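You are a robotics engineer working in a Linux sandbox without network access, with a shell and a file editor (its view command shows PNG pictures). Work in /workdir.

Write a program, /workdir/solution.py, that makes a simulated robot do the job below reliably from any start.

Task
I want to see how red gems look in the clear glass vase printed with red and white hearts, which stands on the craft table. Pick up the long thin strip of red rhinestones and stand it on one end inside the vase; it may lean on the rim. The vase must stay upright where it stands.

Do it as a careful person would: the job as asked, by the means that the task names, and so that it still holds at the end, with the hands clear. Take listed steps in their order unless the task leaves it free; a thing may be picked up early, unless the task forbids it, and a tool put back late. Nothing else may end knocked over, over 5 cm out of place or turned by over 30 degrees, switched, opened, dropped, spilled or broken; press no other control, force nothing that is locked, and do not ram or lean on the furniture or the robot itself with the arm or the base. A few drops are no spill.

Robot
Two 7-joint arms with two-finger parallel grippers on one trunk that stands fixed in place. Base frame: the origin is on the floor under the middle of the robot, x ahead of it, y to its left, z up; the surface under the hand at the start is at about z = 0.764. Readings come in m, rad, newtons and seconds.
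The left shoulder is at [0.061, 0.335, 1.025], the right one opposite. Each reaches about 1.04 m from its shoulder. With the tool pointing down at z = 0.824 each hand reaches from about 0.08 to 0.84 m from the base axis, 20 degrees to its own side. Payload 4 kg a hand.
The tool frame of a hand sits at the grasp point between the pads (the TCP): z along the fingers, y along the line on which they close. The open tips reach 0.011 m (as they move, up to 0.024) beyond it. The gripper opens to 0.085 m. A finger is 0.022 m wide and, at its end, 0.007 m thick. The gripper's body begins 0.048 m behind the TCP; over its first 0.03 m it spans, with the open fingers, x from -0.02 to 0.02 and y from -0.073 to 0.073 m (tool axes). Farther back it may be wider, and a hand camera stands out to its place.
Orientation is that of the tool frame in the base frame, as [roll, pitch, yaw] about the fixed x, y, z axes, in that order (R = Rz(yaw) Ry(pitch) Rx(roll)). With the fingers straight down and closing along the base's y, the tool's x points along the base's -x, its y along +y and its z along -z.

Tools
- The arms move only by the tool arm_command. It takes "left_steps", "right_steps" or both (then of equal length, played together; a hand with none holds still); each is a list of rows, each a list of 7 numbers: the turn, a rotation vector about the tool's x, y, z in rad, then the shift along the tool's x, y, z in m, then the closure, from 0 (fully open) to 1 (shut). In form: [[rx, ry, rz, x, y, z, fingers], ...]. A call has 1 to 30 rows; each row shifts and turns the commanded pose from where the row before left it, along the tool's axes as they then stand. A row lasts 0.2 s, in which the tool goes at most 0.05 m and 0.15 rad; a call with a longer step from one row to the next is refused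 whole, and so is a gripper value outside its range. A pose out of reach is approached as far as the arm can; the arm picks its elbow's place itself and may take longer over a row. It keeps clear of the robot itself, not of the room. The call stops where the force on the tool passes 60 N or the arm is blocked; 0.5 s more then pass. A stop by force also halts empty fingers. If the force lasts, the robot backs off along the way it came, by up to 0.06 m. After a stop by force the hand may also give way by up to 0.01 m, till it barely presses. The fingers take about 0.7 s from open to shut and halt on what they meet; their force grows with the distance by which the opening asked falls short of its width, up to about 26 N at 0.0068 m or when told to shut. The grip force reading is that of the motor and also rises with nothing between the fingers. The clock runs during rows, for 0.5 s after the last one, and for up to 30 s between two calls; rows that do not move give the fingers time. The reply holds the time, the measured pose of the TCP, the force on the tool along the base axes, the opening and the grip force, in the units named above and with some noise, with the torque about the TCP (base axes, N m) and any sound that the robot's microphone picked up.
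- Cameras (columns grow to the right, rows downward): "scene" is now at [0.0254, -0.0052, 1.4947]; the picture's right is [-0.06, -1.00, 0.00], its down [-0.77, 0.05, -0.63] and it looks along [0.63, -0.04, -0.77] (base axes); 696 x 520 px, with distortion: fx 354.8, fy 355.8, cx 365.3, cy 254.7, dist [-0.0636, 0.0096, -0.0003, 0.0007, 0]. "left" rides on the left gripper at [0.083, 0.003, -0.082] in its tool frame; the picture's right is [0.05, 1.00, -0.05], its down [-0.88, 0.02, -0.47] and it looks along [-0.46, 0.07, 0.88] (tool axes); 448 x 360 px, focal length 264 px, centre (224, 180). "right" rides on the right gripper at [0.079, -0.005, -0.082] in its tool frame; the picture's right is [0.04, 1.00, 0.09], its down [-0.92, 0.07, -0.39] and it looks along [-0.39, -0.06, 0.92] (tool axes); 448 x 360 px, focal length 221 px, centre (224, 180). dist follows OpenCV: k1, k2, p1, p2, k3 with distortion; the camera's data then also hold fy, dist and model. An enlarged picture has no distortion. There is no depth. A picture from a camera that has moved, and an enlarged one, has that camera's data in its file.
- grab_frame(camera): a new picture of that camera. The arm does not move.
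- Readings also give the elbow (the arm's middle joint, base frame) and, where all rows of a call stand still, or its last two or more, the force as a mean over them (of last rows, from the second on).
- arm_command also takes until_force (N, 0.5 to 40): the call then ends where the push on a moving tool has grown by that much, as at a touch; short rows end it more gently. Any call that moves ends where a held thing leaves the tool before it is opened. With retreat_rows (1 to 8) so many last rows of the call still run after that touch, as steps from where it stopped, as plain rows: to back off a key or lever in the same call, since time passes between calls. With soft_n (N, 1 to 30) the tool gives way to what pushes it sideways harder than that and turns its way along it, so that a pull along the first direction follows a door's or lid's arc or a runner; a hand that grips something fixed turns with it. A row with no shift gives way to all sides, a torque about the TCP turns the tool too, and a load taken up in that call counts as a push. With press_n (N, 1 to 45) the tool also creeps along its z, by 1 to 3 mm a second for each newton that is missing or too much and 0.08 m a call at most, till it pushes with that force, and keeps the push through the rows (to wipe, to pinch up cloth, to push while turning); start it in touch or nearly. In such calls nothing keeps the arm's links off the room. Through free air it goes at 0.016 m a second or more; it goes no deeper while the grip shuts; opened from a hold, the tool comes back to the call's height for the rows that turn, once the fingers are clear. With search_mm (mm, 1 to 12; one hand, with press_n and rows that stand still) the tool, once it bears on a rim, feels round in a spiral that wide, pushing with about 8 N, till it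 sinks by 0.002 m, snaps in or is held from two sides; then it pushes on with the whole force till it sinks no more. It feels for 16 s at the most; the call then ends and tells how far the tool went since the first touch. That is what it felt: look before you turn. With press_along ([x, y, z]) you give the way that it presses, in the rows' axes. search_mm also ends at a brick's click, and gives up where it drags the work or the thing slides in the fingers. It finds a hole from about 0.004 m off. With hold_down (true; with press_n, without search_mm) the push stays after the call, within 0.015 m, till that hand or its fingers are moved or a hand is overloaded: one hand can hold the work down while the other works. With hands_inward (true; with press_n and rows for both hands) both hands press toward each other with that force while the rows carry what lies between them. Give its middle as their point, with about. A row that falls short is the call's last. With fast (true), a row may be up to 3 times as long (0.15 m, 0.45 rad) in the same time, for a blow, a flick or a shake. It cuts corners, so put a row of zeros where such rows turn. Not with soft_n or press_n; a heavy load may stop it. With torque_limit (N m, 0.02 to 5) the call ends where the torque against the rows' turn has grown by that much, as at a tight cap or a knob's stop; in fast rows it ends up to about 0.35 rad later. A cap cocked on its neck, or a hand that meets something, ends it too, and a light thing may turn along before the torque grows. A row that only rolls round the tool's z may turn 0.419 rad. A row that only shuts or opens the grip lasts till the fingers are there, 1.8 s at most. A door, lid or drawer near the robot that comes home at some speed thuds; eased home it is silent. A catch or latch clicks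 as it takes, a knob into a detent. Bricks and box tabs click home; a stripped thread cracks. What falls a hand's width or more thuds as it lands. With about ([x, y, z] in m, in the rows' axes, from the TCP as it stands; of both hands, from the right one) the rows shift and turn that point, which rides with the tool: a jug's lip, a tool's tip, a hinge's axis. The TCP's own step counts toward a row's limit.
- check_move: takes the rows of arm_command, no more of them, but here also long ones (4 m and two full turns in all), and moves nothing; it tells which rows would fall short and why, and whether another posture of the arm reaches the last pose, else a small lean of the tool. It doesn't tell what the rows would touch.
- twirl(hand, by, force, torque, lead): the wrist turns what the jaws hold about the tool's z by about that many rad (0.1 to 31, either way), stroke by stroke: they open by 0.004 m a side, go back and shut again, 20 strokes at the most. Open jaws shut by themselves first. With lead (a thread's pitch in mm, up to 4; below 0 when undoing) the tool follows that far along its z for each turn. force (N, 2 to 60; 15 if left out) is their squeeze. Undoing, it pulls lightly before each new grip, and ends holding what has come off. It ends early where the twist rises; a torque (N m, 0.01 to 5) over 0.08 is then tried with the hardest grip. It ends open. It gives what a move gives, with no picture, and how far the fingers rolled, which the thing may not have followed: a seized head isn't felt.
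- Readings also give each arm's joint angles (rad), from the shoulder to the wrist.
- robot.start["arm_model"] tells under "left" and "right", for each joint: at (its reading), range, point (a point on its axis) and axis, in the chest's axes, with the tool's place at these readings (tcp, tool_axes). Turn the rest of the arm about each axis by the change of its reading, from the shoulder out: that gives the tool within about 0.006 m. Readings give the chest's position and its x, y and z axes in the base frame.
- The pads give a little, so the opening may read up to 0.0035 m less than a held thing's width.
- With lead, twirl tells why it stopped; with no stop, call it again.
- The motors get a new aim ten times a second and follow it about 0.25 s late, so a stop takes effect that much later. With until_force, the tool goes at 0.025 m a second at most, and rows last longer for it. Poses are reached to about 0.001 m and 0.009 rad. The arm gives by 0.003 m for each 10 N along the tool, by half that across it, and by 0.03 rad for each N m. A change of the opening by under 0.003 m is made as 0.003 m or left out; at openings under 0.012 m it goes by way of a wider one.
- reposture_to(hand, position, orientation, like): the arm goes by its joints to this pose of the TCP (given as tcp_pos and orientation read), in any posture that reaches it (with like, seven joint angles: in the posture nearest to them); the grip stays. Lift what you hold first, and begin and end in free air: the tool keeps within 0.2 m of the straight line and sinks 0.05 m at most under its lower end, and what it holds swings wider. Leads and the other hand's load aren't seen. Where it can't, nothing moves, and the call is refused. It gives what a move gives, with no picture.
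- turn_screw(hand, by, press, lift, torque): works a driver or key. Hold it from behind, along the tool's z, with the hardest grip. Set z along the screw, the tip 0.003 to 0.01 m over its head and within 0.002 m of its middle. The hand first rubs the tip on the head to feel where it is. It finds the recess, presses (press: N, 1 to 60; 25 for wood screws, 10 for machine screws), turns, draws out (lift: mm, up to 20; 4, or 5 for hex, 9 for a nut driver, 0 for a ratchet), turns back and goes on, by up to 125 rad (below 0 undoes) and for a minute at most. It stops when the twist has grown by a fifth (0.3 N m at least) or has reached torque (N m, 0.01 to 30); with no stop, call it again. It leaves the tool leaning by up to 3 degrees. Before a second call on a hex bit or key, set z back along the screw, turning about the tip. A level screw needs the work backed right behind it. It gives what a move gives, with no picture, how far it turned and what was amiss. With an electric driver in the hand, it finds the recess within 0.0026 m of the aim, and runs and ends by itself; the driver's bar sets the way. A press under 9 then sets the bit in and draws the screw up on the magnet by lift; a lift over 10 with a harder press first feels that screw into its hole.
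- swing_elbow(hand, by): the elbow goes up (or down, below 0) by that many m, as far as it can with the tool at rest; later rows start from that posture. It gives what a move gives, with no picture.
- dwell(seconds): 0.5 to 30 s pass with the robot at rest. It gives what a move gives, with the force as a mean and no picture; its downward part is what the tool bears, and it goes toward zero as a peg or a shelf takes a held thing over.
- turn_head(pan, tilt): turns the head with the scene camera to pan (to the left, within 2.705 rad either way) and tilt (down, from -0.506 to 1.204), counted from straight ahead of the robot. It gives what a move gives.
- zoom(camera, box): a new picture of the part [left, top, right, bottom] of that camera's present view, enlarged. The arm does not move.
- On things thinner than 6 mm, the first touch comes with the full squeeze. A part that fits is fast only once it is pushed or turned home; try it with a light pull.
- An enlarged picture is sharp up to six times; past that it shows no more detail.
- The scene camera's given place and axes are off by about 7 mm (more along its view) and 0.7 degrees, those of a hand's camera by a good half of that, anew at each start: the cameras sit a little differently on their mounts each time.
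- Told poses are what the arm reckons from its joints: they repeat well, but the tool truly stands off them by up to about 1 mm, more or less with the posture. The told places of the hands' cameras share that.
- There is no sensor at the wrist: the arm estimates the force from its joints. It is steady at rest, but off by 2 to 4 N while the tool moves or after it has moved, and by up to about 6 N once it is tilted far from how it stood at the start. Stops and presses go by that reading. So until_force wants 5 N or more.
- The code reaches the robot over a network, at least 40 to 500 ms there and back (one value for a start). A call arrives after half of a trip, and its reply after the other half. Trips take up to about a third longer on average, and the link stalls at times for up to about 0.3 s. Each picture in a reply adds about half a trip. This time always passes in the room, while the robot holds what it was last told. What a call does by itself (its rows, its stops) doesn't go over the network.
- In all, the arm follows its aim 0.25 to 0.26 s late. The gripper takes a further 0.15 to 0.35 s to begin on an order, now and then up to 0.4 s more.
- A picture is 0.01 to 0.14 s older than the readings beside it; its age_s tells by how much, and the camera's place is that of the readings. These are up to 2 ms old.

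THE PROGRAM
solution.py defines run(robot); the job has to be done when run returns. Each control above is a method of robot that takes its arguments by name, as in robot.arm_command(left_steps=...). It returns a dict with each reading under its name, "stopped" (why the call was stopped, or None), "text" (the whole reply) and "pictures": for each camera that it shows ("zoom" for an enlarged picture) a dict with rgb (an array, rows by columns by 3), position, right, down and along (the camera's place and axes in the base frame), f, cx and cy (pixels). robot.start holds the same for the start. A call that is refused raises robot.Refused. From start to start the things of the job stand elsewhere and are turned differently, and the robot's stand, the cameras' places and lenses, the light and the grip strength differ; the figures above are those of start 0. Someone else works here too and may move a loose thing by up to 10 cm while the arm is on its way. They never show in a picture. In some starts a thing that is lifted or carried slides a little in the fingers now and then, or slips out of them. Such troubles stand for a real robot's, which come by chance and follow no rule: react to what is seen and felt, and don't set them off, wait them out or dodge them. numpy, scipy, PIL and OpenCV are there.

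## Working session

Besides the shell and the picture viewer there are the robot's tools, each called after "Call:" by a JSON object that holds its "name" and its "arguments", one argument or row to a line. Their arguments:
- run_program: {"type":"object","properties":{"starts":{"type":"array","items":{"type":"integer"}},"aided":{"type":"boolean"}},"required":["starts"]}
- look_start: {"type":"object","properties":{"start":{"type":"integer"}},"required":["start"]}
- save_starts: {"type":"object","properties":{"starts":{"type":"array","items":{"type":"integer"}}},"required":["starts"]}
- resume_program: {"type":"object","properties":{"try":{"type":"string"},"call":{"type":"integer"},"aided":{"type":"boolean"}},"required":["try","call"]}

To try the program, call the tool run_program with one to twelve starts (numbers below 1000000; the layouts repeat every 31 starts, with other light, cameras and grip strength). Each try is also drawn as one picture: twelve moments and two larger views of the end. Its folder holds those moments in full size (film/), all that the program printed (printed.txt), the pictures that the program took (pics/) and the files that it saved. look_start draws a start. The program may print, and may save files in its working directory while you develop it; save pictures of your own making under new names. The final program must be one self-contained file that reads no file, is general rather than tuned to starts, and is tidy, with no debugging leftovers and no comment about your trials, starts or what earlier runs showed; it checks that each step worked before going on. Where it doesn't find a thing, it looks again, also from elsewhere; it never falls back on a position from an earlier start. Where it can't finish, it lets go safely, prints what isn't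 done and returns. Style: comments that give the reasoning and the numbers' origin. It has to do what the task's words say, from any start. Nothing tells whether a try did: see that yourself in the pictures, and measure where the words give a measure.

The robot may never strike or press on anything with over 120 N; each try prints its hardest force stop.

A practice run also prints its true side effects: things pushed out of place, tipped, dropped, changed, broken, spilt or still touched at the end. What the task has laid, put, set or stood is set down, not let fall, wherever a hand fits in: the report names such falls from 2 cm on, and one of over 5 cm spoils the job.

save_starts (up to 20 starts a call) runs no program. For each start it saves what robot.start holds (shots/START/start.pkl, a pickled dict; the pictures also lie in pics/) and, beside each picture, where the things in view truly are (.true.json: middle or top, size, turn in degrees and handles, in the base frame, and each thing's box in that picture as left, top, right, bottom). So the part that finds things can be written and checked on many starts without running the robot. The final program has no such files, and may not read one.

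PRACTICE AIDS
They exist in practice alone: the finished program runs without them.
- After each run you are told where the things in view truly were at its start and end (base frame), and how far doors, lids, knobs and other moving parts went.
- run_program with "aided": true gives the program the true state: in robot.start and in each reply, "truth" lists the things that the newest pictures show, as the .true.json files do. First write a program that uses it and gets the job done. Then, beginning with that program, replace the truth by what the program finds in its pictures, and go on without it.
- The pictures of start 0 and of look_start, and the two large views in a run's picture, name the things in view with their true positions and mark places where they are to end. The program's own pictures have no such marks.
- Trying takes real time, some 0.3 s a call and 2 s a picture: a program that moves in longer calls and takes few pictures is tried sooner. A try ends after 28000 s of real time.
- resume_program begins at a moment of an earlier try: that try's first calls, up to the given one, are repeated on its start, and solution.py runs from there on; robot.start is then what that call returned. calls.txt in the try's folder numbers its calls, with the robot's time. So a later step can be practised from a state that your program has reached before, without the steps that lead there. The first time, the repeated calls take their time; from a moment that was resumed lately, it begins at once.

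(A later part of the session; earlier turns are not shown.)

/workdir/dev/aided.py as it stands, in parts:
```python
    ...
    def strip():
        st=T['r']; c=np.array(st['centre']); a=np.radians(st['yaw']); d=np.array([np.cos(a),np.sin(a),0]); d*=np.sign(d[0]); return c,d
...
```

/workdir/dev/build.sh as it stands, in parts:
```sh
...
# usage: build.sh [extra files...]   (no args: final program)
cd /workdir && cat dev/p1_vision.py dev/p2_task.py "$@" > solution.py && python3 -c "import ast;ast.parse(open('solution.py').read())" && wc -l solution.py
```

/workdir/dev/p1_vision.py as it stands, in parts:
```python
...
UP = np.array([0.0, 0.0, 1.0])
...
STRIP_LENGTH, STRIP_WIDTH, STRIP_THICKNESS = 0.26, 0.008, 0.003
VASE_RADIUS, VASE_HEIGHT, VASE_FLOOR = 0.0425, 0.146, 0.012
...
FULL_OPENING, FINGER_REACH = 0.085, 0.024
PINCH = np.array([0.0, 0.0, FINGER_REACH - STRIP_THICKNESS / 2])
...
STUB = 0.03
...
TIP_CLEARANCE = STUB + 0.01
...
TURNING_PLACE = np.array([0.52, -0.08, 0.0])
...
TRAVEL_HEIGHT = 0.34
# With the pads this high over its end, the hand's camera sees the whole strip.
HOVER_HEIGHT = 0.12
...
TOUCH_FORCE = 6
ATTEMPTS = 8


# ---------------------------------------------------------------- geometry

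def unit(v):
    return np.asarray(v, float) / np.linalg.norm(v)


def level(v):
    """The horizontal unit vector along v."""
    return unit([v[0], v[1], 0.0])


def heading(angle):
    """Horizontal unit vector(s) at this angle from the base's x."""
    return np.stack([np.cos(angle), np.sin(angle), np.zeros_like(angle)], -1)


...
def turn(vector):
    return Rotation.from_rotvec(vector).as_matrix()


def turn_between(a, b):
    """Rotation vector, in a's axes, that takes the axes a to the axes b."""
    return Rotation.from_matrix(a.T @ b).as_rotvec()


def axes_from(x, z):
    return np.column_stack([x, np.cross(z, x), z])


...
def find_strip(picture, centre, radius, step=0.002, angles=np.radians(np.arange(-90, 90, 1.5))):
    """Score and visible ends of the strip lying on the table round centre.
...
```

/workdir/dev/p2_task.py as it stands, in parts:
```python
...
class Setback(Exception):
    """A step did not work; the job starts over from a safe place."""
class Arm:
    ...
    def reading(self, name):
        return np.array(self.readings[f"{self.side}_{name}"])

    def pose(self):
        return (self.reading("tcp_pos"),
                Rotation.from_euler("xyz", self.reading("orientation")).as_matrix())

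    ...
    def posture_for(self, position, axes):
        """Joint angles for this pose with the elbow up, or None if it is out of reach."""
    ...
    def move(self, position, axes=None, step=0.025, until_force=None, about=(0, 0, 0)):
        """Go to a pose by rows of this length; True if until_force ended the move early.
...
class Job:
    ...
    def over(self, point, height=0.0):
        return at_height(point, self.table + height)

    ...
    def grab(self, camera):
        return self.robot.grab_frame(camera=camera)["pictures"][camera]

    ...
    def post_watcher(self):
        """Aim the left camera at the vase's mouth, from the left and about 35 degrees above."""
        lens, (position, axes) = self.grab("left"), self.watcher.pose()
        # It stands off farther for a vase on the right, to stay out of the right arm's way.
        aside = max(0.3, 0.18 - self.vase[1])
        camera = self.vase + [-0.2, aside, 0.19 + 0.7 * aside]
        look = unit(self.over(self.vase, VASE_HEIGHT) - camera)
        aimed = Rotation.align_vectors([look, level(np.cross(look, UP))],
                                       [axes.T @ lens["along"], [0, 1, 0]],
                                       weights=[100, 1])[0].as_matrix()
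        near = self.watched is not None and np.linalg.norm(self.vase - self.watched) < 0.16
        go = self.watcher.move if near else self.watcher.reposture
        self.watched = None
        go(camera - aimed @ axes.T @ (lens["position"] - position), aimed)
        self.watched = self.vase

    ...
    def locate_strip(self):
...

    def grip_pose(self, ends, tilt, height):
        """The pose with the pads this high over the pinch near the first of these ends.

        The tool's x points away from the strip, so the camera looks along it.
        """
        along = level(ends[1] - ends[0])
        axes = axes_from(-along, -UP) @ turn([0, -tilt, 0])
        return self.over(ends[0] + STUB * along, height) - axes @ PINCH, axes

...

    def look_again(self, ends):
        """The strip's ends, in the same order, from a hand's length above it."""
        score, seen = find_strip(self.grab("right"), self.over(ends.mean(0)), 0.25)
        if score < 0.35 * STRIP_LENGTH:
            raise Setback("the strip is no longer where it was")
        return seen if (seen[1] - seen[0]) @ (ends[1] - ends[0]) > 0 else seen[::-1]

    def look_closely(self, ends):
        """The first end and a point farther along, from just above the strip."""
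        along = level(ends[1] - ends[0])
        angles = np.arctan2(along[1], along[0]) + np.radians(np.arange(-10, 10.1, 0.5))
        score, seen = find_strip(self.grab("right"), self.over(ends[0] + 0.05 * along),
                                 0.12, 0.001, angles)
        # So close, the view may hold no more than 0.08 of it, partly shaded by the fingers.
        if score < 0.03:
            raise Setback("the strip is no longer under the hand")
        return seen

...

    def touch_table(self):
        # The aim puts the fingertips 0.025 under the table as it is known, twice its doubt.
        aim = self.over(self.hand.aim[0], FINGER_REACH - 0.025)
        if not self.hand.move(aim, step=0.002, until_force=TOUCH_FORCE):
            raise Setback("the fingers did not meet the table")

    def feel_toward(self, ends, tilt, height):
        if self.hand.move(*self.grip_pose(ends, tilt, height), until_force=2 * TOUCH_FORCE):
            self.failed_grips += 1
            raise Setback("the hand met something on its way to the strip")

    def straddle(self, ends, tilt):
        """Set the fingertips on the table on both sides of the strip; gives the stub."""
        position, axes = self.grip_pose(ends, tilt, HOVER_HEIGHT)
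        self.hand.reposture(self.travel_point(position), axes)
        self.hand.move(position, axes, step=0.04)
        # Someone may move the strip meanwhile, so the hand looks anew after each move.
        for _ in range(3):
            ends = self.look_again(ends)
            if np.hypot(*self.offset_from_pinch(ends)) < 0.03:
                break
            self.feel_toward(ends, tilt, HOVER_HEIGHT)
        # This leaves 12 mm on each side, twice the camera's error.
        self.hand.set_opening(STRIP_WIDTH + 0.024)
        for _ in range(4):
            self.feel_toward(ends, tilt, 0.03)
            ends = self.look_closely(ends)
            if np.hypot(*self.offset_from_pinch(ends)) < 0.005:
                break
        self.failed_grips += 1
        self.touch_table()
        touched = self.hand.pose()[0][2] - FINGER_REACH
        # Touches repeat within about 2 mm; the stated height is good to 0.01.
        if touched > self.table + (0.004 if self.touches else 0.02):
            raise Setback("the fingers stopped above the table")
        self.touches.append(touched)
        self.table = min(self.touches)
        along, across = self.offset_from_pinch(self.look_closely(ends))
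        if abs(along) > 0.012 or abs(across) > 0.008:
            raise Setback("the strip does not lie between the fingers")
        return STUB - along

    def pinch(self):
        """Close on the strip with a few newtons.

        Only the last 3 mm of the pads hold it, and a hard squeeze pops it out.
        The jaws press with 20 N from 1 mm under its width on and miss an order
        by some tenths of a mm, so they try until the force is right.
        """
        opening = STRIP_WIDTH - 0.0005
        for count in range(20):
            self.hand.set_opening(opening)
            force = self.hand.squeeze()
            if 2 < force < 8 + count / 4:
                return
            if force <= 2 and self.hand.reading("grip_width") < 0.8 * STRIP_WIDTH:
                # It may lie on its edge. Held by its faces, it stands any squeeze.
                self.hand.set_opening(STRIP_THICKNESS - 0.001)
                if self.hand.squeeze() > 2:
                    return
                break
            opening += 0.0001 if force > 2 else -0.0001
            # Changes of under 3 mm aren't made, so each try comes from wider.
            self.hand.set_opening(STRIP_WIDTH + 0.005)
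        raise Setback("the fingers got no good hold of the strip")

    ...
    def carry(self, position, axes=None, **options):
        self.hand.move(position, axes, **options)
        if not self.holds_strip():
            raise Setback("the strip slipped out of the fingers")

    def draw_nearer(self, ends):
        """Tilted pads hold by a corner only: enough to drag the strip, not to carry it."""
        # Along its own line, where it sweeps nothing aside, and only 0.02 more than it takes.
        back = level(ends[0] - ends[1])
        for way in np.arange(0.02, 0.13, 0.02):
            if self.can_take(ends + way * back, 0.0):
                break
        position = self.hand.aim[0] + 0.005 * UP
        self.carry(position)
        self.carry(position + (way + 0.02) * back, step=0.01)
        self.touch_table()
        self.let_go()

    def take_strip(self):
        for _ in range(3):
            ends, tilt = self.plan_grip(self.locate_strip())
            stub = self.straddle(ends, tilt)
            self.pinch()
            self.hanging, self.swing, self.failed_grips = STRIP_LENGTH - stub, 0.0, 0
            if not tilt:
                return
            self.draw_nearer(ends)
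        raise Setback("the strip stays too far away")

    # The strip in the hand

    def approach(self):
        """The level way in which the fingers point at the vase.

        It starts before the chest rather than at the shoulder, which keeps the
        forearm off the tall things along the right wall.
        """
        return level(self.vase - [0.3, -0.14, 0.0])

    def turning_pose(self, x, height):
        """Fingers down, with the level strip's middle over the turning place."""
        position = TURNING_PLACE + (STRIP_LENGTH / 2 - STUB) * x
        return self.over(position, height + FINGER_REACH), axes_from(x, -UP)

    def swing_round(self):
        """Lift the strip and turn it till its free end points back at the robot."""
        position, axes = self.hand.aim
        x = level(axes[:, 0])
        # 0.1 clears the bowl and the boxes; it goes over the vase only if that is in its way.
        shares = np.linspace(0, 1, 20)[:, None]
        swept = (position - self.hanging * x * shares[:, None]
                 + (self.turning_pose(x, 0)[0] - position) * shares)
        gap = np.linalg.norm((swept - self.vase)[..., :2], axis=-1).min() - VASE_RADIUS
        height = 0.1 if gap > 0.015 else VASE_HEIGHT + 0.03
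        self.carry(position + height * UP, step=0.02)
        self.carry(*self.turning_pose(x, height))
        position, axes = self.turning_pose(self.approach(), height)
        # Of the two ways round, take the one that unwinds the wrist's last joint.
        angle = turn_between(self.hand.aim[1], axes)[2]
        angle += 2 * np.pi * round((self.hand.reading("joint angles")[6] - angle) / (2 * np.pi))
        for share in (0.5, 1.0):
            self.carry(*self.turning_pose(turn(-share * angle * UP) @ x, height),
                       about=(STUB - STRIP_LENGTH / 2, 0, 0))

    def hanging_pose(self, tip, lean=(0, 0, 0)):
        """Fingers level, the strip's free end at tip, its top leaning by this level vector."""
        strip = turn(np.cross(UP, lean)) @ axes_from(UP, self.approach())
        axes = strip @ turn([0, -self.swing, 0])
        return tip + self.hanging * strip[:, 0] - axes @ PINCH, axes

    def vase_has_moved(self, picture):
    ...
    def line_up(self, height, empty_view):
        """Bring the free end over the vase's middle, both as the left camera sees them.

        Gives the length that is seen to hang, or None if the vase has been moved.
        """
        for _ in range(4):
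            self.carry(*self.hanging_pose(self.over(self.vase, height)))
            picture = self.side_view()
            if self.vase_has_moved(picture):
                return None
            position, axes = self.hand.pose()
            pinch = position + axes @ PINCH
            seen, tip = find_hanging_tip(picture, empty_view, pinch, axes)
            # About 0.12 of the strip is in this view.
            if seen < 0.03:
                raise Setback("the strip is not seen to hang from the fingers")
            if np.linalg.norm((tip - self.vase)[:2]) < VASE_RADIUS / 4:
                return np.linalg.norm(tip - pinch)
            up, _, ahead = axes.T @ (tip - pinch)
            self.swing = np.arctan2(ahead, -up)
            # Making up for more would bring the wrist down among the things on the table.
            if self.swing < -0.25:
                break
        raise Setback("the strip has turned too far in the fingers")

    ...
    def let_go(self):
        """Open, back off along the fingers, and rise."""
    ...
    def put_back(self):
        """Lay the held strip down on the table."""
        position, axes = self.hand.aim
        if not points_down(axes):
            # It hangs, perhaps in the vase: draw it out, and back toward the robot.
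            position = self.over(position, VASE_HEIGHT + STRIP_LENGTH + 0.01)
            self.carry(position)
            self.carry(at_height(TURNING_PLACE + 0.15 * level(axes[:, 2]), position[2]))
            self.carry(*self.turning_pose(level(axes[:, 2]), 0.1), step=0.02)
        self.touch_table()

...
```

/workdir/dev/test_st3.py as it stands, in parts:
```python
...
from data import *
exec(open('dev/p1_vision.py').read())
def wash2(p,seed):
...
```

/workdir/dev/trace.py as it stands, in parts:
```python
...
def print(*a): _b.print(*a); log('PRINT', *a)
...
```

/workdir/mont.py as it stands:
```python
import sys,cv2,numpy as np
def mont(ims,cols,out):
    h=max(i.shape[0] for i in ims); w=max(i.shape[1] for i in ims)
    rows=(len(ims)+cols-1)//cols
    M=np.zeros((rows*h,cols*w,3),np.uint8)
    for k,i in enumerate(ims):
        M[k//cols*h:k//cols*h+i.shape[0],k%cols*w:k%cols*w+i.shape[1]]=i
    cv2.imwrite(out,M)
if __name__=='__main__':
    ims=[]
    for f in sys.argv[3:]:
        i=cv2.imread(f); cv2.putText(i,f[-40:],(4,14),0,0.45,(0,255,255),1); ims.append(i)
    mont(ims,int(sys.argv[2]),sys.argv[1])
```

```bash
cd /workdir && python3 - <<'E'
import glob,re,numpy as np
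n=0
for f in sorted(glob.glob('runs/0*/log.txt')):
    t=open(f).read().split('> pinch')[0]
    m=re.findall(r'grab_frame[^\n(]*\((\[[^\]]*\]), (\S+), \[[^\]]*\]\) \((\[[^\]]*\])',t)
    if not m: continue
    n+=1
    a,b=np.array(eval(m[0][0])),np.array(eval(m[-1][0]))
    if np.linalg.norm(a-b)>.005: print(f.split('/')[1],a,(b-a).round(3),m[0][1],m[-1][1],m[-1][2])
print(n)
E
python3 - <<'E'
import cv2,glob
import sys; sys.path.insert(0,'/workdir')
from mont import mont
d='/workdir/runs/019_start27/pics/'
mont([cv2.imread(d+f) for f in ('029_left.png','034_left.png','037_left.png','040_left.png','018_right.png','059_zoom.png')],3,'/workdir/pics/s27.png')
E
```

```text
011_start32 [ 0.66  -0.097  0.77 ] [-0.051 -0.019  0.   ] 179.0 178.0 [0.844, -0.055, 0.842]
011_start41 [ 0.606 -0.186  0.758] [-0.051 -0.03   0.   ] 164.0 164.0 [0.819, -0.117, 0.829]
011_start43 [ 0.601 -0.093  0.751] [ 0.051 -0.033  0.   ] 165.0 164.0 [0.95, 0.11, 0.823]
012_start71 [ 0.83  -0.114  0.759] [ 0.074 -0.023  0.   ] 174.0 174.0 [0.913, 0.035, 0.831]
013_start63 [ 0.66  -0.097  0.77 ] [-0.074  0.027  0.   ] 179.0 179.0 [0.844, -0.055, 0.842]
013_start64 [ 0.785 -0.186  0.758] [-0.069  0.067  0.   ] -3.0 -3.0 [0.911, 0.074, 0.829]
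013_start65 [ 0.673 -0.228  0.756] [-0.051  0.015  0.   ] -1.0 -1.0 [0.86, -0.096, 0.827]
014_start106 [ 0.637 -0.201  0.77 ] [-0.074  0.038  0.   ] 0.0 -1.0 [0.897, -0.015, 0.841]
014_start70 [ 0.586 -0.179  0.753] [-0.047 -0.052  0.   ] 168.0 169.0 [0.903, -0.24, 0.825]
014_start96 [ 0.673 -0.228  0.756] [ 0.057 -0.044  0.   ] -1.0 -1.0 [0.86, -0.096, 0.827]
015_start95 [ 0.785 -0.186  0.758] [-0.091  0.023  0.   ] -3.0 -3.0 [0.911, 0.073, 0.829]
019_start59 [ 0.586 -0.203  0.765] [-0.088  0.036  0.   ] -36.0 -36.0 [0.757, -0.218, 0.836]
47
```

View /workdir/pics/s27.png

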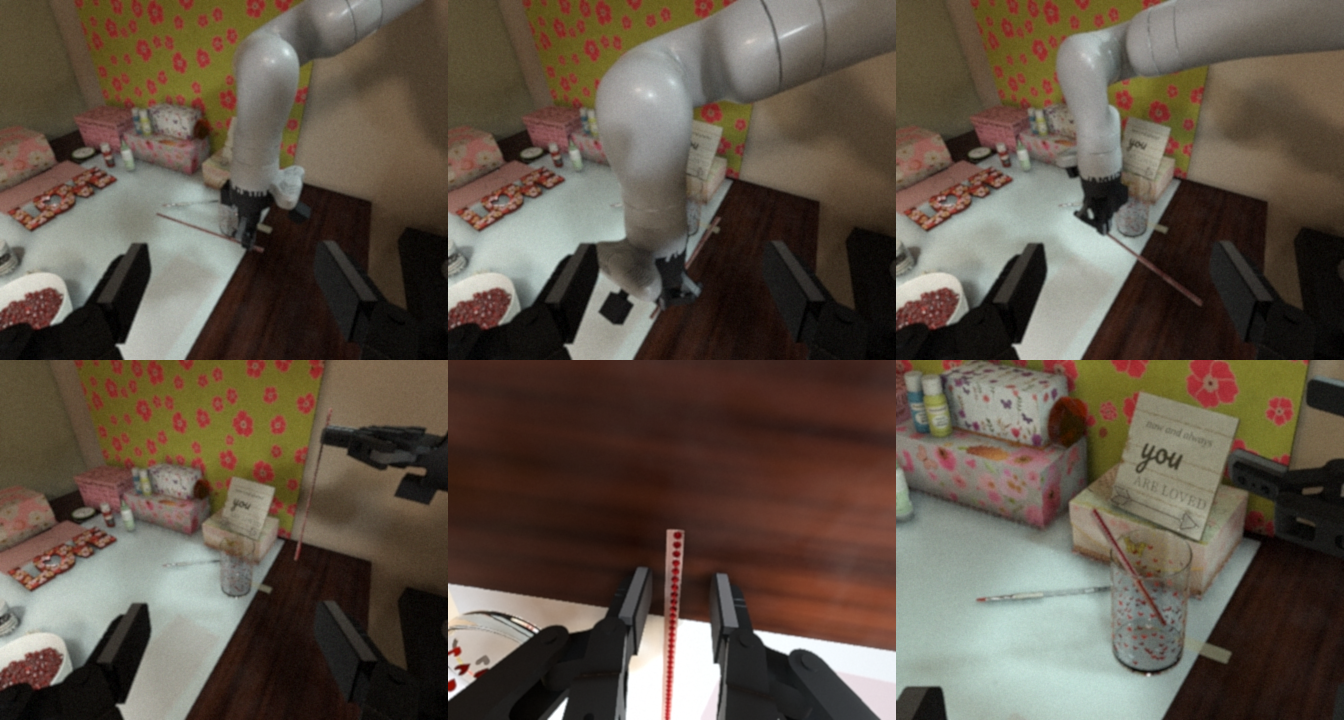

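```bash
cd /workdir && cp dev/p2_task.py dev/p2_task.v1 && cp dev/p1_vision.py dev/p1_vision.v1 && python3 - <<'E'
def rep(a,b):
    global s
    assert s.count(a)==1,(s.count(a),a)
    s=s.replace(a,b)
def between(a,b,new):
    global s
    i=s.index(a); j=s.index(b,i)
    s=s[:i]+new+s[j:]
p='dev/p1_vision.py'; s=open(p).read()
rep('import cv2\n','from collections import namedtuple\n\nimport cv2\n')
rep('''ATTEMPTS = 8
''','''ATTEMPTS = 8

# The grips, best first. Only the first can stand the strip up; the others fetch it:
# from beside the vase by a pinch farther along, and from far away with the fingers
# tilted ahead, which reaches 0.1 farther while the camera still clears the table.
Grip = namedtuple("Grip", "stub tilt")
END_GRIP = Grip(STUB, 0.0)
GRIPS = END_GRIP, Grip(0.1, 0.0), Grip(STRIP_LENGTH / 2, 0.0), Grip(STUB, 0.4)
''')
rep('''def heading(angle):''','''def level_distance(a, b):
    return np.linalg.norm((a - b)[..., :2], axis=-1)


def heading(angle):''')
open(p,'w').write(s)

p='dev/p2_task.py'; s=open(p).read()
rep('max(0.3, 0.18 - self.vase[1])','max(0.3, 0.23 - self.vase[1])')
between('    def grip_pose(','    def look_again(','''    def grip_pose(self, ends, grip, height):
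        """The pose with the pads this high over the strip, the stub toward its first end.

        The tool's x points at that end, so the camera looks back along the strip.
        """
        along = level(ends[1] - ends[0])
        axes = axes_from(-along, -UP) @ turn([0, -grip.tilt, 0])
        return self.over(ends[0] + grip.stub * along, height) - axes @ PINCH, axes

    def can_take(self, ends, grip):
        position, axes = self.grip_pose(ends, grip, CARRY_HEIGHT)
        # The gripper's body spans 0.073 to each side, the camera about 0.05.
        body, camera = position + np.array([[0, 0, -0.06], [0.08, 0, -0.08]]) @ axes.T
        return (level_distance(body, self.vase) > VASE_RADIUS + 0.075
                and level_distance(camera, self.vase) > VASE_RADIUS + 0.06
                and self.hand.posture_for(position, axes) is not None)

    def plan_grip(self, ends):
        """The ends, with the stub's end first, and the best grip that is possible."""
        # The end nearer to the robot's middle is also the one farther from the clutter.
        choices = sorted((ends, ends[::-1]), key=lambda choice: np.linalg.norm(choice[0]))
        # After two failures at one end, the other gets its turn.
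        if self.failed_grips % 3 == 2:
            choices.reverse()
        for grip in GRIPS:
            for choice in choices:
                if self.can_take(choice, grip):
                    return choice, grip
        raise Setback("the strip can't be reached")

''')
between('    def look_closely(','    def touch_table(','''    def look_closely(self, ends, grip):
        """The first end and a point farther along, from just above the strip."""
        along = level(ends[1] - ends[0])
        angles = np.arctan2(along[1], along[0]) + np.radians(np.arange(-10, 10.1, 0.5))
        centre = self.over(ends[0] + (grip.stub + 0.02) * along)
        score, seen = find_strip(self.grab("right"), centre, 0.12, 0.001, angles)
        # So close, the view may hold no more than 0.08 of it, partly shaded by the fingers.
        if score < 0.03:
            raise Setback("the strip is no longer under the hand")
        if grip.stub > STUB:
            # The end is out of view, so this look only tells the strip's line.
            along = level(seen[1] - seen[0])
            seen += (ends[0] - seen[0]) @ along * along
        return seen

    def offset_from_pinch(self, ends, grip):
        """How far along and across the strip its wanted pinch lies from the pads' middle."""
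        position, axes = self.hand.pose()
        along = level(ends[1] - ends[0])
        offset = ends[0] + grip.stub * along - position - axes @ PINCH
        return offset @ along, offset @ np.cross(UP, along)

''')
between('    def feel_toward(','            self.failed_grips += 1','''    def feel_toward(self, ends, grip, height):
        if not self.can_take(ends, grip):
            raise Setback("the strip now calls for another grip")
        if self.hand.move(*self.grip_pose(ends, grip, height), until_force=2 * TOUCH_FORCE):
''')
i=s.index('    def straddle('); j=s.index('    def pinch(')
b=s[i:j].replace('tilt','grip').replace('self.look_closely(ends)','self.look_closely(ends, grip)').replace('offset_from_pinch(ends)','offset_from_pinch(ends, grip)').replace('self.look_closely(ends, grip))\n        if abs','self.look_closely(ends, grip), grip)\n        if abs').replace('return STUB - along','return grip.stub - along')
s=s[:i]+b+s[j:]
rep('self.can_take(ends + way * back, 0.0)','self.can_take(ends + way * back, END_GRIP)')
between('''        self.touch_table()
        self.let_go()

    def take_strip''','    # The strip in the hand','''
    def take_strip(self):
        """Get hold of the strip near an end, after laying it within easy reach if need be."""
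        for _ in range(3):
            ends, grip = self.plan_grip(self.locate_strip())
            stub = self.straddle(ends, grip)
            self.pinch()
            self.hanging, self.swing, self.failed_grips = STRIP_LENGTH - stub, 0.0, 0
            if grip == END_GRIP:
                return
            if grip.tilt:
                self.draw_nearer(ends)
            else:
                self.lift_to_turning_place()
            self.touch_table()
            self.let_go()
        raise Setback("the strip's ends stay out of reach")

''')
between('    def turning_pose(','    def hanging_pose(','''    def turning_pose(self, x, height):
        """Fingers down, with the level strip's middle over the turning place."""
        position = TURNING_PLACE + (self.hanging - STRIP_LENGTH / 2) * x
        return self.over(position, height + FINGER_REACH), axes_from(x, -UP)

    def lift_to_turning_place(self):
        """Gives the strip's height: over the vase only if that stands near its way or its turn."""
        position, axes = self.hand.aim
        x = level(axes[:, 0])
        shares = np.linspace(0, 1, 20)[:, None]
        swept = (position + (STRIP_LENGTH * shares[:, None] - self.hanging) * x
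                 + (self.turning_pose(x, 0)[0] - position) * shares)
        gap = min(level_distance(swept, self.vase).min(),
                  level_distance(TURNING_PLACE, self.vase) - STRIP_LENGTH / 2) - VASE_RADIUS
        height = CARRY_HEIGHT if gap > TIP_CLEARANCE else VASE_HEIGHT + 0.03
        self.carry(position + height * UP, step=0.02)
        self.carry(*self.turning_pose(x, height))
        return height

    def swing_round(self):
        """Lift the strip and turn it till its free end points back at the robot."""
        height = self.lift_to_turning_place()
        axes = self.hand.aim[1]
        # Of the two ways round, take the one that unwinds the wrist's last joint.
        angle = turn_between(axes, axes_from(self.approach(), -UP))[2]
        angle += 2 * np.pi * round((self.hand.reading("joint angles")[6] - angle) / (2 * np.pi))
        for share in (0.5, 1.0):
            self.carry(*self.turning_pose(turn(-share * angle * UP) @ level(axes[:, 0]), height),
                       about=(STRIP_LENGTH / 2 - self.hanging, 0, 0))

''')
rep('self.turning_pose(level(axes[:, 2]), 0.1)','self.turning_pose(level(axes[:, 2]), CARRY_HEIGHT)')
rep('np.linalg.norm((tip - self.vase)[:2])','level_distance(tip, self.vase)')
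open(p,'w').write(s)
p='dev/p1_vision.py'; s=open(p).read()
rep('''# With the pads this high''','''# The level strip is carried this high, which clears the bowl and the boxes.
CARRY_HEIGHT = 0.1
# With the pads this high''')
open(p,'w').write(s)
E
awk 'length>100{print FILENAME": "FNR}' dev/p1_vision.py dev/p2_task.py; sed -n '/    def feel_toward/,/    def pinch/p;/    def draw_nearer/,/    def approach/p' dev/p2_task.py
```

```text
    def feel_toward(self, ends, grip, height):
        if not self.can_take(ends, grip):
            raise Setback("the strip now calls for another grip")
        if self.hand.move(*self.grip_pose(ends, grip, height), until_force=2 * TOUCH_FORCE):
            self.failed_grips += 1
            raise Setback("the hand met something on its way to the strip")

    def straddle(self, ends, grip):
        """Set the fingertips on the table on both sides of the strip; gives the stub."""
        position, axes = self.grip_pose(ends, grip, HOVER_HEIGHT)
        self.hand.reposture(self.travel_point(position), axes)
        self.hand.move(position, axes, step=0.04)
        # Someone may move the strip meanwhile, so the hand looks anew after each move.
        for _ in range(3):
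            ends = self.look_again(ends)
            if np.hypot(*self.offset_from_pinch(ends, grip)) < 0.03:
                break
            self.feel_toward(ends, grip, HOVER_HEIGHT)
        # This leaves 12 mm on each side, twice the camera's error.
        self.hand.set_opening(STRIP_WIDTH + 0.024)
        for _ in range(4):
            self.feel_toward(ends, grip, 0.03)
            ends = self.look_closely(ends, grip)
            if np.hypot(*self.offset_from_pinch(ends, grip)) < 0.005:
                break
        self.failed_grips += 1
        self.touch_table()
        touched = self.hand.pose()[0][2] - FINGER_REACH
        # Touches repeat within about 2 mm; the stated height is good to 0.01.
        if touched > self.table + (0.004 if self.touches else 0.02):
            raise Setback("the fingers stopped above the table")
        self.touches.append(touched)
        self.table = min(self.touches)
        along, across = self.offset_from_pinch(self.look_closely(ends, grip), grip)
        if abs(along) > 0.012 or abs(across) > 0.008:
            raise Setback("the strip does not lie between the fingers")
        return grip.stub - along

    def pinch(self):
    def draw_nearer(self, ends):
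        """Tilted pads hold by a corner only: enough to drag the strip, not to carry it."""
        # Along its own line, where it sweeps nothing aside, and only 0.02 more than it takes.
        back = level(ends[0] - ends[1])
        for way in np.arange(0.02, 0.13, 0.02):
            if self.can_take(ends + way * back, END_GRIP):
                break
        position = self.hand.aim[0] + 0.005 * UP
        self.carry(position)
        self.carry(position + (way + 0.02) * back, step=0.01)

    def take_strip(self):
        """Get hold of the strip near an end, after laying it within easy reach if need be."""
        for _ in range(3):
            ends, grip = self.plan_grip(self.locate_strip())
            stub = self.straddle(ends, grip)
            self.pinch()
            self.hanging, self.swing, self.failed_grips = STRIP_LENGTH - stub, 0.0, 0
            if grip == END_GRIP:
                return
            if grip.tilt:
                self.draw_nearer(ends)
            else:
                self.lift_to_turning_place()
            self.touch_table()
            self.let_go()
        raise Setback("the strip's ends stay out of reach")

    # The strip in the hand

    def approach(self):
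```

```bash
cd /workdir && ls dev && cat dev/build.sh && wc -l dev/p1_vision.py dev/p2_task.py solution.py && cat dev/p1_vision.py
```

```text
aided.py
base.py
build.sh
data.py
final_v1.py
lg
p1_old.py
p1_vision.py
p1_vision.v1
p2_task.bak13
p2_task.py
p2_task.v1
peek.py
plan.py
sab.py
sum.py
t.py
t2.py
test_s.py
test_st2.py
test_st3.py
test_v.py
trace.py
#!/bin/sh
# usage: build.sh [extra files...]   (no args: final program)
cd /workdir && cat dev/p1_vision.py dev/p2_task.py "$@" > solution.py && python3 -c "import ast;ast.parse(open('solution.py').read())" && wc -l solution.py
  330 dev/p1_vision.py
  603 dev/p2_task.py
  901 solution.py
 1834 total
"""Stand the rhinestone strip on one end inside the heart-print vase.

The right hand pinches the strip by its edges near one end, swings it round,
tips the wrist up so that it hangs, and lowers it into the vase. The left hand
only lends its camera: it watches the vase and the hanging strip from the side.
Lengths are in m, angles in rad, forces in N.
"""
from collections import namedtuple

import cv2
import numpy as np
from scipy.optimize import least_squares
from scipy.spatial.transform import Rotation

UP = np.array([0.0, 0.0, 1.0])

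# Sizes of the two things.
STRIP_LENGTH, STRIP_WIDTH, STRIP_THICKNESS = 0.26, 0.008, 0.003
VASE_RADIUS, VASE_HEIGHT, VASE_FLOOR = 0.0425, 0.146, 0.012

# The robot. Its nearly shut fingertips stand 0.024 beyond the TCP, so a strip
# pinched off the table passes between the pads at PINCH (tool axes).
FULL_OPENING, FINGER_REACH = 0.085, 0.024
PINCH = np.array([0.0, 0.0, FINGER_REACH - STRIP_THICKNESS / 2])
RIGHT_SHOULDER = np.array([0.061, -0.335, 1.025])
# The stated height of the table. It may be 1 cm off; the first touch corrects it.
STATED_TABLE = 0.764

# The stub left above the pinch lets the strip slide a little and still be held.
STUB = 0.03
# So the free end clears a thing by this much even if the whole stub has slid through.
TIP_CLEARANCE = STUB + 0.01
# The strip is swung round here: before the robot, at half the right arm's reach.
TURNING_PLACE = np.array([0.52, -0.08, 0.0])
# Joint moves may sink by 0.05. From this height they still clear the things
# on the table, the tallest of which is about as tall as the standing strip.
TRAVEL_HEIGHT = 0.34
# The level strip is carried this high, which clears the bowl and the boxes.
CARRY_HEIGHT = 0.1
# With the pads this high over its end, the hand's camera sees the whole strip.
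HOVER_HEIGHT = 0.12
# How far the strip leans when it is let go. Less than the 0.28 that takes it
# from the middle of the vase's floor to the rim, so the hand never levers on it.
LEAN = 0.24
# The force reading is off by up to 4 N in motion; this much more is a touch.
TOUCH_FORCE = 6
ATTEMPTS = 8

# The grips, best first. Only the first can stand the strip up; the others fetch it:
# from beside the vase by a pinch farther along, and from far away with the fingers
# tilted ahead, which reaches 0.1 farther while the camera still clears the table.
Grip = namedtuple("Grip", "stub tilt")
END_GRIP = Grip(STUB, 0.0)
GRIPS = END_GRIP, Grip(0.1, 0.0), Grip(STRIP_LENGTH / 2, 0.0), Grip(STUB, 0.4)


# ---------------------------------------------------------------- geometry

def unit(v):
    return np.asarray(v, float) / np.linalg.norm(v)


def level(v):
    """The horizontal unit vector along v."""
    return unit([v[0], v[1], 0.0])


def level_distance(a, b):
    return np.linalg.norm((a - b)[..., :2], axis=-1)


def heading(angle):
    """Horizontal unit vector(s) at this angle from the base's x."""
    return np.stack([np.cos(angle), np.sin(angle), np.zeros_like(angle)], -1)


def at_height(point, z):
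    return np.array([point[0], point[1], z])


def turn(vector):
    return Rotation.from_rotvec(vector).as_matrix()


def turn_between(a, b):
    """Rotation vector, in a's axes, that takes the axes a to the axes b."""
    return Rotation.from_matrix(a.T @ b).as_rotvec()


def axes_from(x, z):
    return np.column_stack([x, np.cross(z, x), z])


def points_down(axes):
    return axes[2, 2] < -0.8


def square(centre, radius, step):
    """A level grid of points round centre; x grows by column, y by row."""
    ticks = np.arange(-round(radius / step), round(radius / step) + 1) * step
    x, y = np.meshgrid(ticks, ticks)
    return np.asarray(centre) + np.stack([x, y, np.zeros_like(x)], -1)


def project(picture, points):
    """Pixels (column, row) of base-frame points."""
    rays = np.asarray(points, float) - picture["position"]
    depth = np.maximum(rays @ picture["along"], 1e-3)
    # Clipped to just outside any view, where the distortion model still holds.
    x = np.clip(rays @ picture["right"] / depth, -2, 2)
    y = np.clip(rays @ picture["down"] / depth, -2, 2)
    if picture.get("dist") is not None:
        k1, k2, p1, p2, k3 = picture["dist"]
        r2 = x * x + y * y
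        gain = 1 + r2 * (k1 + r2 * (k2 + r2 * k3))
        x, y = (x * gain + 2 * p1 * x * y + p2 * (r2 + 2 * x * x),
                y * gain + 2 * p2 * x * y + p1 * (r2 + 2 * y * y))
    return np.stack([picture["cx"] + picture["f"] * x,
                     picture["cy"] + picture.get("fy", picture["f"]) * y], -1)


# ------------------------------------------------------------------ vision
# Colours are compared as logarithms: a difference is then a ratio, which
# exposure and colour cast leave alone.

DARK = 12  # added to all grey levels, so that the grain of dark parts is no contrast


def log_colour(picture):
    return np.log(picture["rgb"].astype(np.float32) + DARK)


def ramp(value, low, high):
    return np.clip((value - low) / (high - low), 0, 1)


def sample(picture, image, points):
    """Values of image (made from picture) at a 2-D array of points; 0 outside."""
    pixels = (project(picture, points) - 0.5).astype(np.float32)
    return cv2.remap(image, pixels, None, cv2.INTER_LINEAR)


def in_view(picture, points):
    rows, columns = picture["rgb"].shape[:2]
    pixels = project(picture, points)
    return np.all((pixels > 1) & (pixels < [columns - 1, rows - 1]), -1)


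def pixels_per_metre(picture, point):
    return picture["f"] / np.linalg.norm(point - picture["position"])


def disc(diameter):
    size = max(3, int(diameter) | 1)
    return cv2.getStructuringElement(cv2.MORPH_ELLIPSE, (size, size))


def strip_likeness(plan, seen, step):
    """0 to 1 for each cell of a top view: does the strip run along its row here?

    On paper the strip is redder than both its sides, on dark wood it is
    brighter than both and still reddish. That holds for either face of it.
    """
    plan = cv2.blur(plan, (int(0.006 / step) | 1, int(0.004 / step) | 1))
    gap = round(1.25 * STRIP_WIDTH / step)
    one, other = (plan - np.roll(plan, by, 0) for by in (gap, -gap))
    redder = np.minimum(one[..., 0] - one[..., 1], other[..., 0] - other[..., 1])
    brighter = np.minimum(one[..., 0], other[..., 0])
    # Over dark wood the camera may burn the strip out; its hue then tells nothing.
    reddish = np.maximum(ramp(plan[..., 0] - plan[..., 1], 0.02, 0.12),
                         ramp(plan[..., 0], np.log(235 + DARK), np.log(250 + DARK)))
    likeness = np.maximum(ramp(redder, 0.04, 0.14), ramp(brighter, 0.15, 0.4) * reddish)
    # The trim of a box is a red line too, but its two sides differ.
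    sides_differ = ramp(np.sqrt(np.square(one - other) @ np.ones(3, np.float32)), 0.25, 0.6)
    seen = seen & np.roll(seen, gap, 0) & np.roll(seen, -gap, 0)
    return (likeness * (1 - 0.5 * sides_differ) * seen).astype(np.float32)


def best_runs(values):
    """Sum, first and last column of the stretch with the greatest sum in each row."""
    total = np.cumsum(values, axis=1)
    gain = total - np.minimum.accumulate(total, axis=1)
    last = gain.argmax(1)
    first = np.where(np.arange(total.shape[1]) <= last[:, None], total, np.inf).argmin(1)
    return gain.max(1), first, last


def find_strip(picture, centre, radius, step=0.002, angles=np.radians(np.arange(-90, 90, 1.5))):
    """Score and visible ends of the strip lying on the table round centre.

    The score is the length of clearly seen strip that the match is worth.
    Angles 1.5 degrees apart leave the ends within 2 mm of the line.
    """
    centre = centre + STRIP_THICKNESS / 2 * UP
    points = square(centre, radius, step)
    plan = sample(picture, log_colour(picture), points)
    seen = cv2.erode(in_view(picture, points).astype(np.uint8), disc(5))
    size, middle = plan.shape[1::-1], len(plan) // 2
    # Weights across the line: a peak on its middle, less the like lines 1 to
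    # 2 cm beside it that a print has and the strip has not.
    offsets = np.arange(-round(0.02 / step), round(0.02 / step) + 1) * step
    peak, beside = np.exp(-(offsets / 0.002) ** 2), np.abs(offsets) > 0.01
    across = peak / peak.sum() - beside / beside.sum()
    best_score, best_ends = -np.inf, None
    for angle in angles:
        spin = cv2.getRotationMatrix2D((middle, middle), np.degrees(angle), 1)
        likeness = strip_likeness(cv2.warpAffine(plan, spin, size),
                                  cv2.warpAffine(seen, spin, size, flags=cv2.INTER_NEAREST), step)
        # Across a paper's edge the likeness falls to 0.5, which has to count for the run.
        gain, first, last = best_runs(cv2.filter2D(likeness, -1, across[:, None]) - 0.3)
        too_long = np.maximum((last - first) * step - 1.1 * STRIP_LENGTH, 0)
        score = gain * step / 0.7 - 2 * too_long
        row = score.argmax()
        if score[row] > best_score:
            along = np.array([[first[row]], [last[row]]]) + 0.5 - middle
            cells = along * heading(angle) + (row - middle) * heading(angle + np.pi / 2)
            best_score, best_ends = score[row], centre + step * cells
    return best_score, best_ends


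def heart_density(picture, near):
    """0 to 1 for each pixel: are there small red marks on a colourless ground?"""
    colour, scale = log_colour(picture), pixels_per_metre(picture, near)
    pale = (np.ptp(colour, axis=2) < 0.25) & (colour[..., 1] > np.median(colour[..., 1]))
    if pale.any():
        colour = colour - np.median(colour[pale], axis=0)
    redness = cv2.GaussianBlur(colour[..., 0] - colour[..., 1], (0, 0), 0.9)
    # A heart is about 7 mm wide, so a disc of 12 mm leaves only what is behind it.
    ground = cv2.morphologyEx(redness, cv2.MORPH_OPEN, disc(0.012 * scale))
    marks = redness - ground - np.median(redness - ground)
    hearts = ramp(marks, 0.07, 0.16) * (1 - ramp(ground, 0.08, 0.2))
    return ramp(cv2.GaussianBlur(hearts, (0, 0), 0.005 * scale), 0.01, 0.1)


def find_hearts(picture, centre, radius):
    """Score and foot of the vase-sized patch of hearts that has none round it."""
    feet = square(centre, radius, 0.005).reshape(-1, 1, 3)
    sideways = np.cross(UP, feet - picture["position"])
    sideways /= np.linalg.norm(sideways, axis=-1, keepdims=True)
    density = heart_density(picture, centre)

    def mean_over(offsets, heights):
        offset, height = (grid.reshape(-1, 1) for grid in np.meshgrid(offsets, heights))
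        return sample(picture, density, feet + offset * sideways + height * UP).mean(1)

    body = np.linspace(0.01, 0.7 * VASE_HEIGHT, 8)
    width = np.linspace(-0.75, 0.75, 7) * VASE_RADIUS
    clear = VASE_RADIUS + np.array([0.012, 0.022])
    around = mean_over(clear, body) + mean_over(-clear, body) + mean_over(width, -clear)
    score = mean_over(width, body) - around / 2
    return score.max(), feet[score.argmax(), 0]


def fit_vase_outline(picture, foot):
    """Score and foot of the cylinder, near foot, whose outline lies on the picture's edges."""
    grey = cv2.GaussianBlur(log_colour(picture).mean(2), (0, 0), 0.6)
    dx, dy = (cv2.Scharr(grey, -1, *order, scale=1 / 32) for order in ((1, 0), (0, 1)))
    # Edge directions as doubled angles: glass shows bright and dark edges alike.
    strength = dx * dx + dy * dy + 0.02 ** 2
    edges = cv2.GaussianBlur(np.dstack([dx * dx - dy * dy, 2 * dx * dy]) / strength[..., None],
                             (0, 0), 0.8)
    toward = np.arctan2(*(picture["position"] - foot)[1::-1])
    wall = np.linspace(0.025, VASE_HEIGHT, 16)[:, None] * UP
    # The middle of the rim's glass, the near edge of the narrower foot, both walls.
    curves = [(VASE_RADIUS - 0.0015) * heading(np.linspace(0, 2 * np.pi, 61)) + VASE_HEIGHT * UP,
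              (VASE_RADIUS - 0.004) * heading(toward + np.linspace(-1, 1, 21)) + 0.002 * UP,
              VASE_RADIUS * heading(toward + np.pi / 2) + wall,
              VASE_RADIUS * heading(toward - np.pi / 2) + wall]
    points = np.vstack([(curve[1:] + curve[:-1]) / 2 for curve in curves])
    tangents = np.vstack([np.diff(project(picture, foot + curve), axis=0) for curve in curves])
    doubled = 2 * np.arctan2(tangents[:, 0], -tangents[:, 1])
    wanted = np.column_stack([np.cos(doubled), np.sin(doubled)]) / len(points)
    feet = square(foot, 0.04, 0.0015).reshape(-1, 1, 3)
    # Its size may be some percent off, or seem so while the table's height is in doubt.
    score = np.max([np.tensordot(sample(picture, edges, feet + size * points), wanted)
                    for size in np.linspace(0.94, 1.06, 7)], axis=0)
    return score.max(), feet[score.argmax(), 0]


def thin_part(picture, image, near):
    """What is left of image without all that is wider than twice the strip."""
    return cv2.morphologyEx(image, cv2.MORPH_TOPHAT,
                            disc(2 * STRIP_WIDTH * pixels_per_metre(picture, near)))


def thin_red(picture, near):
    """0 to 1 for each pixel: is something thin and red here?"""
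    colour = log_colour(picture)
    redness = cv2.GaussianBlur(colour[..., 0] - colour[..., 1:].mean(2), (0, 0), 0.8)
    redness = thin_part(picture, redness, near)
    # Low enough for the strip's back, which is only pale pink.
    return ramp(redness - np.median(redness), 0.03, 0.1)


def thin_change(picture, before, near):
    """0 to 1 for each pixel: has something thin, so no shadow, come into this unmoved view?"""
    change = cv2.GaussianBlur(log_colour(picture) - log_colour(before), (0, 0), 0.8)
    change = np.linalg.norm(change - np.median(change, axis=(0, 1)), axis=2)
    return cv2.GaussianBlur(ramp(thin_part(picture, change, near), 0.08, 0.25), (0, 0), 0.8)


def find_hanging_tip(picture, before, pinch, axes):
    """Length seen of the strip that is pinched in a tool with these axes, and its free end.

    Between flat pads it can only slide along or swing in the tool's x-z plane,
    so one view from the side fixes it. The offsets allow for the camera's error.
    """
    offset, swing = (grid.reshape(-1, 1, 1) for grid in np.meshgrid(
        np.arange(-0.015, 0.0151, 0.0015), np.arange(-0.6, 0.601, 0.005)))
    run = np.arange(0.03, STRIP_LENGTH + 0.01, 0.002)
    lines = (pinch + offset * axes[:, 2]
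             + run[:, None] * (np.sin(swing) * axes[:, 2] - np.cos(swing) * axes[:, 0]))
    found = sample(picture, thin_change(picture, before, pinch), lines)
    # The sum grows along the strip and falls past it, so it peaks at the tip.
    total = np.cumsum((found - 0.4) * in_view(picture, lines), axis=1)
    line, last = np.unravel_index(total.argmax(), total.shape)
    return total[line, last] * 0.002 / 0.6, lines[line, last]


def standing_score(picture, vase):
    """0 to 1: does an unbroken red line run from the vase's floor out through its mouth?"""
    ring = (VASE_RADIUS - 0.005) * heading(np.linspace(0, 2 * np.pi, 72, endpoint=False))
    feet = square(vase + VASE_FLOOR * UP, VASE_RADIUS, 0.005).reshape(-1, 1, 3)
    directions = (vase + VASE_HEIGHT * UP + ring - feet).reshape(-1, 1, 3)
    directions /= np.linalg.norm(directions, axis=-1, keepdims=True)
    lines = (np.repeat(feet, len(ring), 0)
             + np.linspace(0.02, STRIP_LENGTH - 0.02, 60)[:, None] * directions)
    found = sample(picture, thin_red(picture, vase), lines)
    # Its worst third counts, so a strip across the mouth or behind the vase doesn't pass.
    return found.reshape(len(lines), 3, -1).mean(2).min(1).max()
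```

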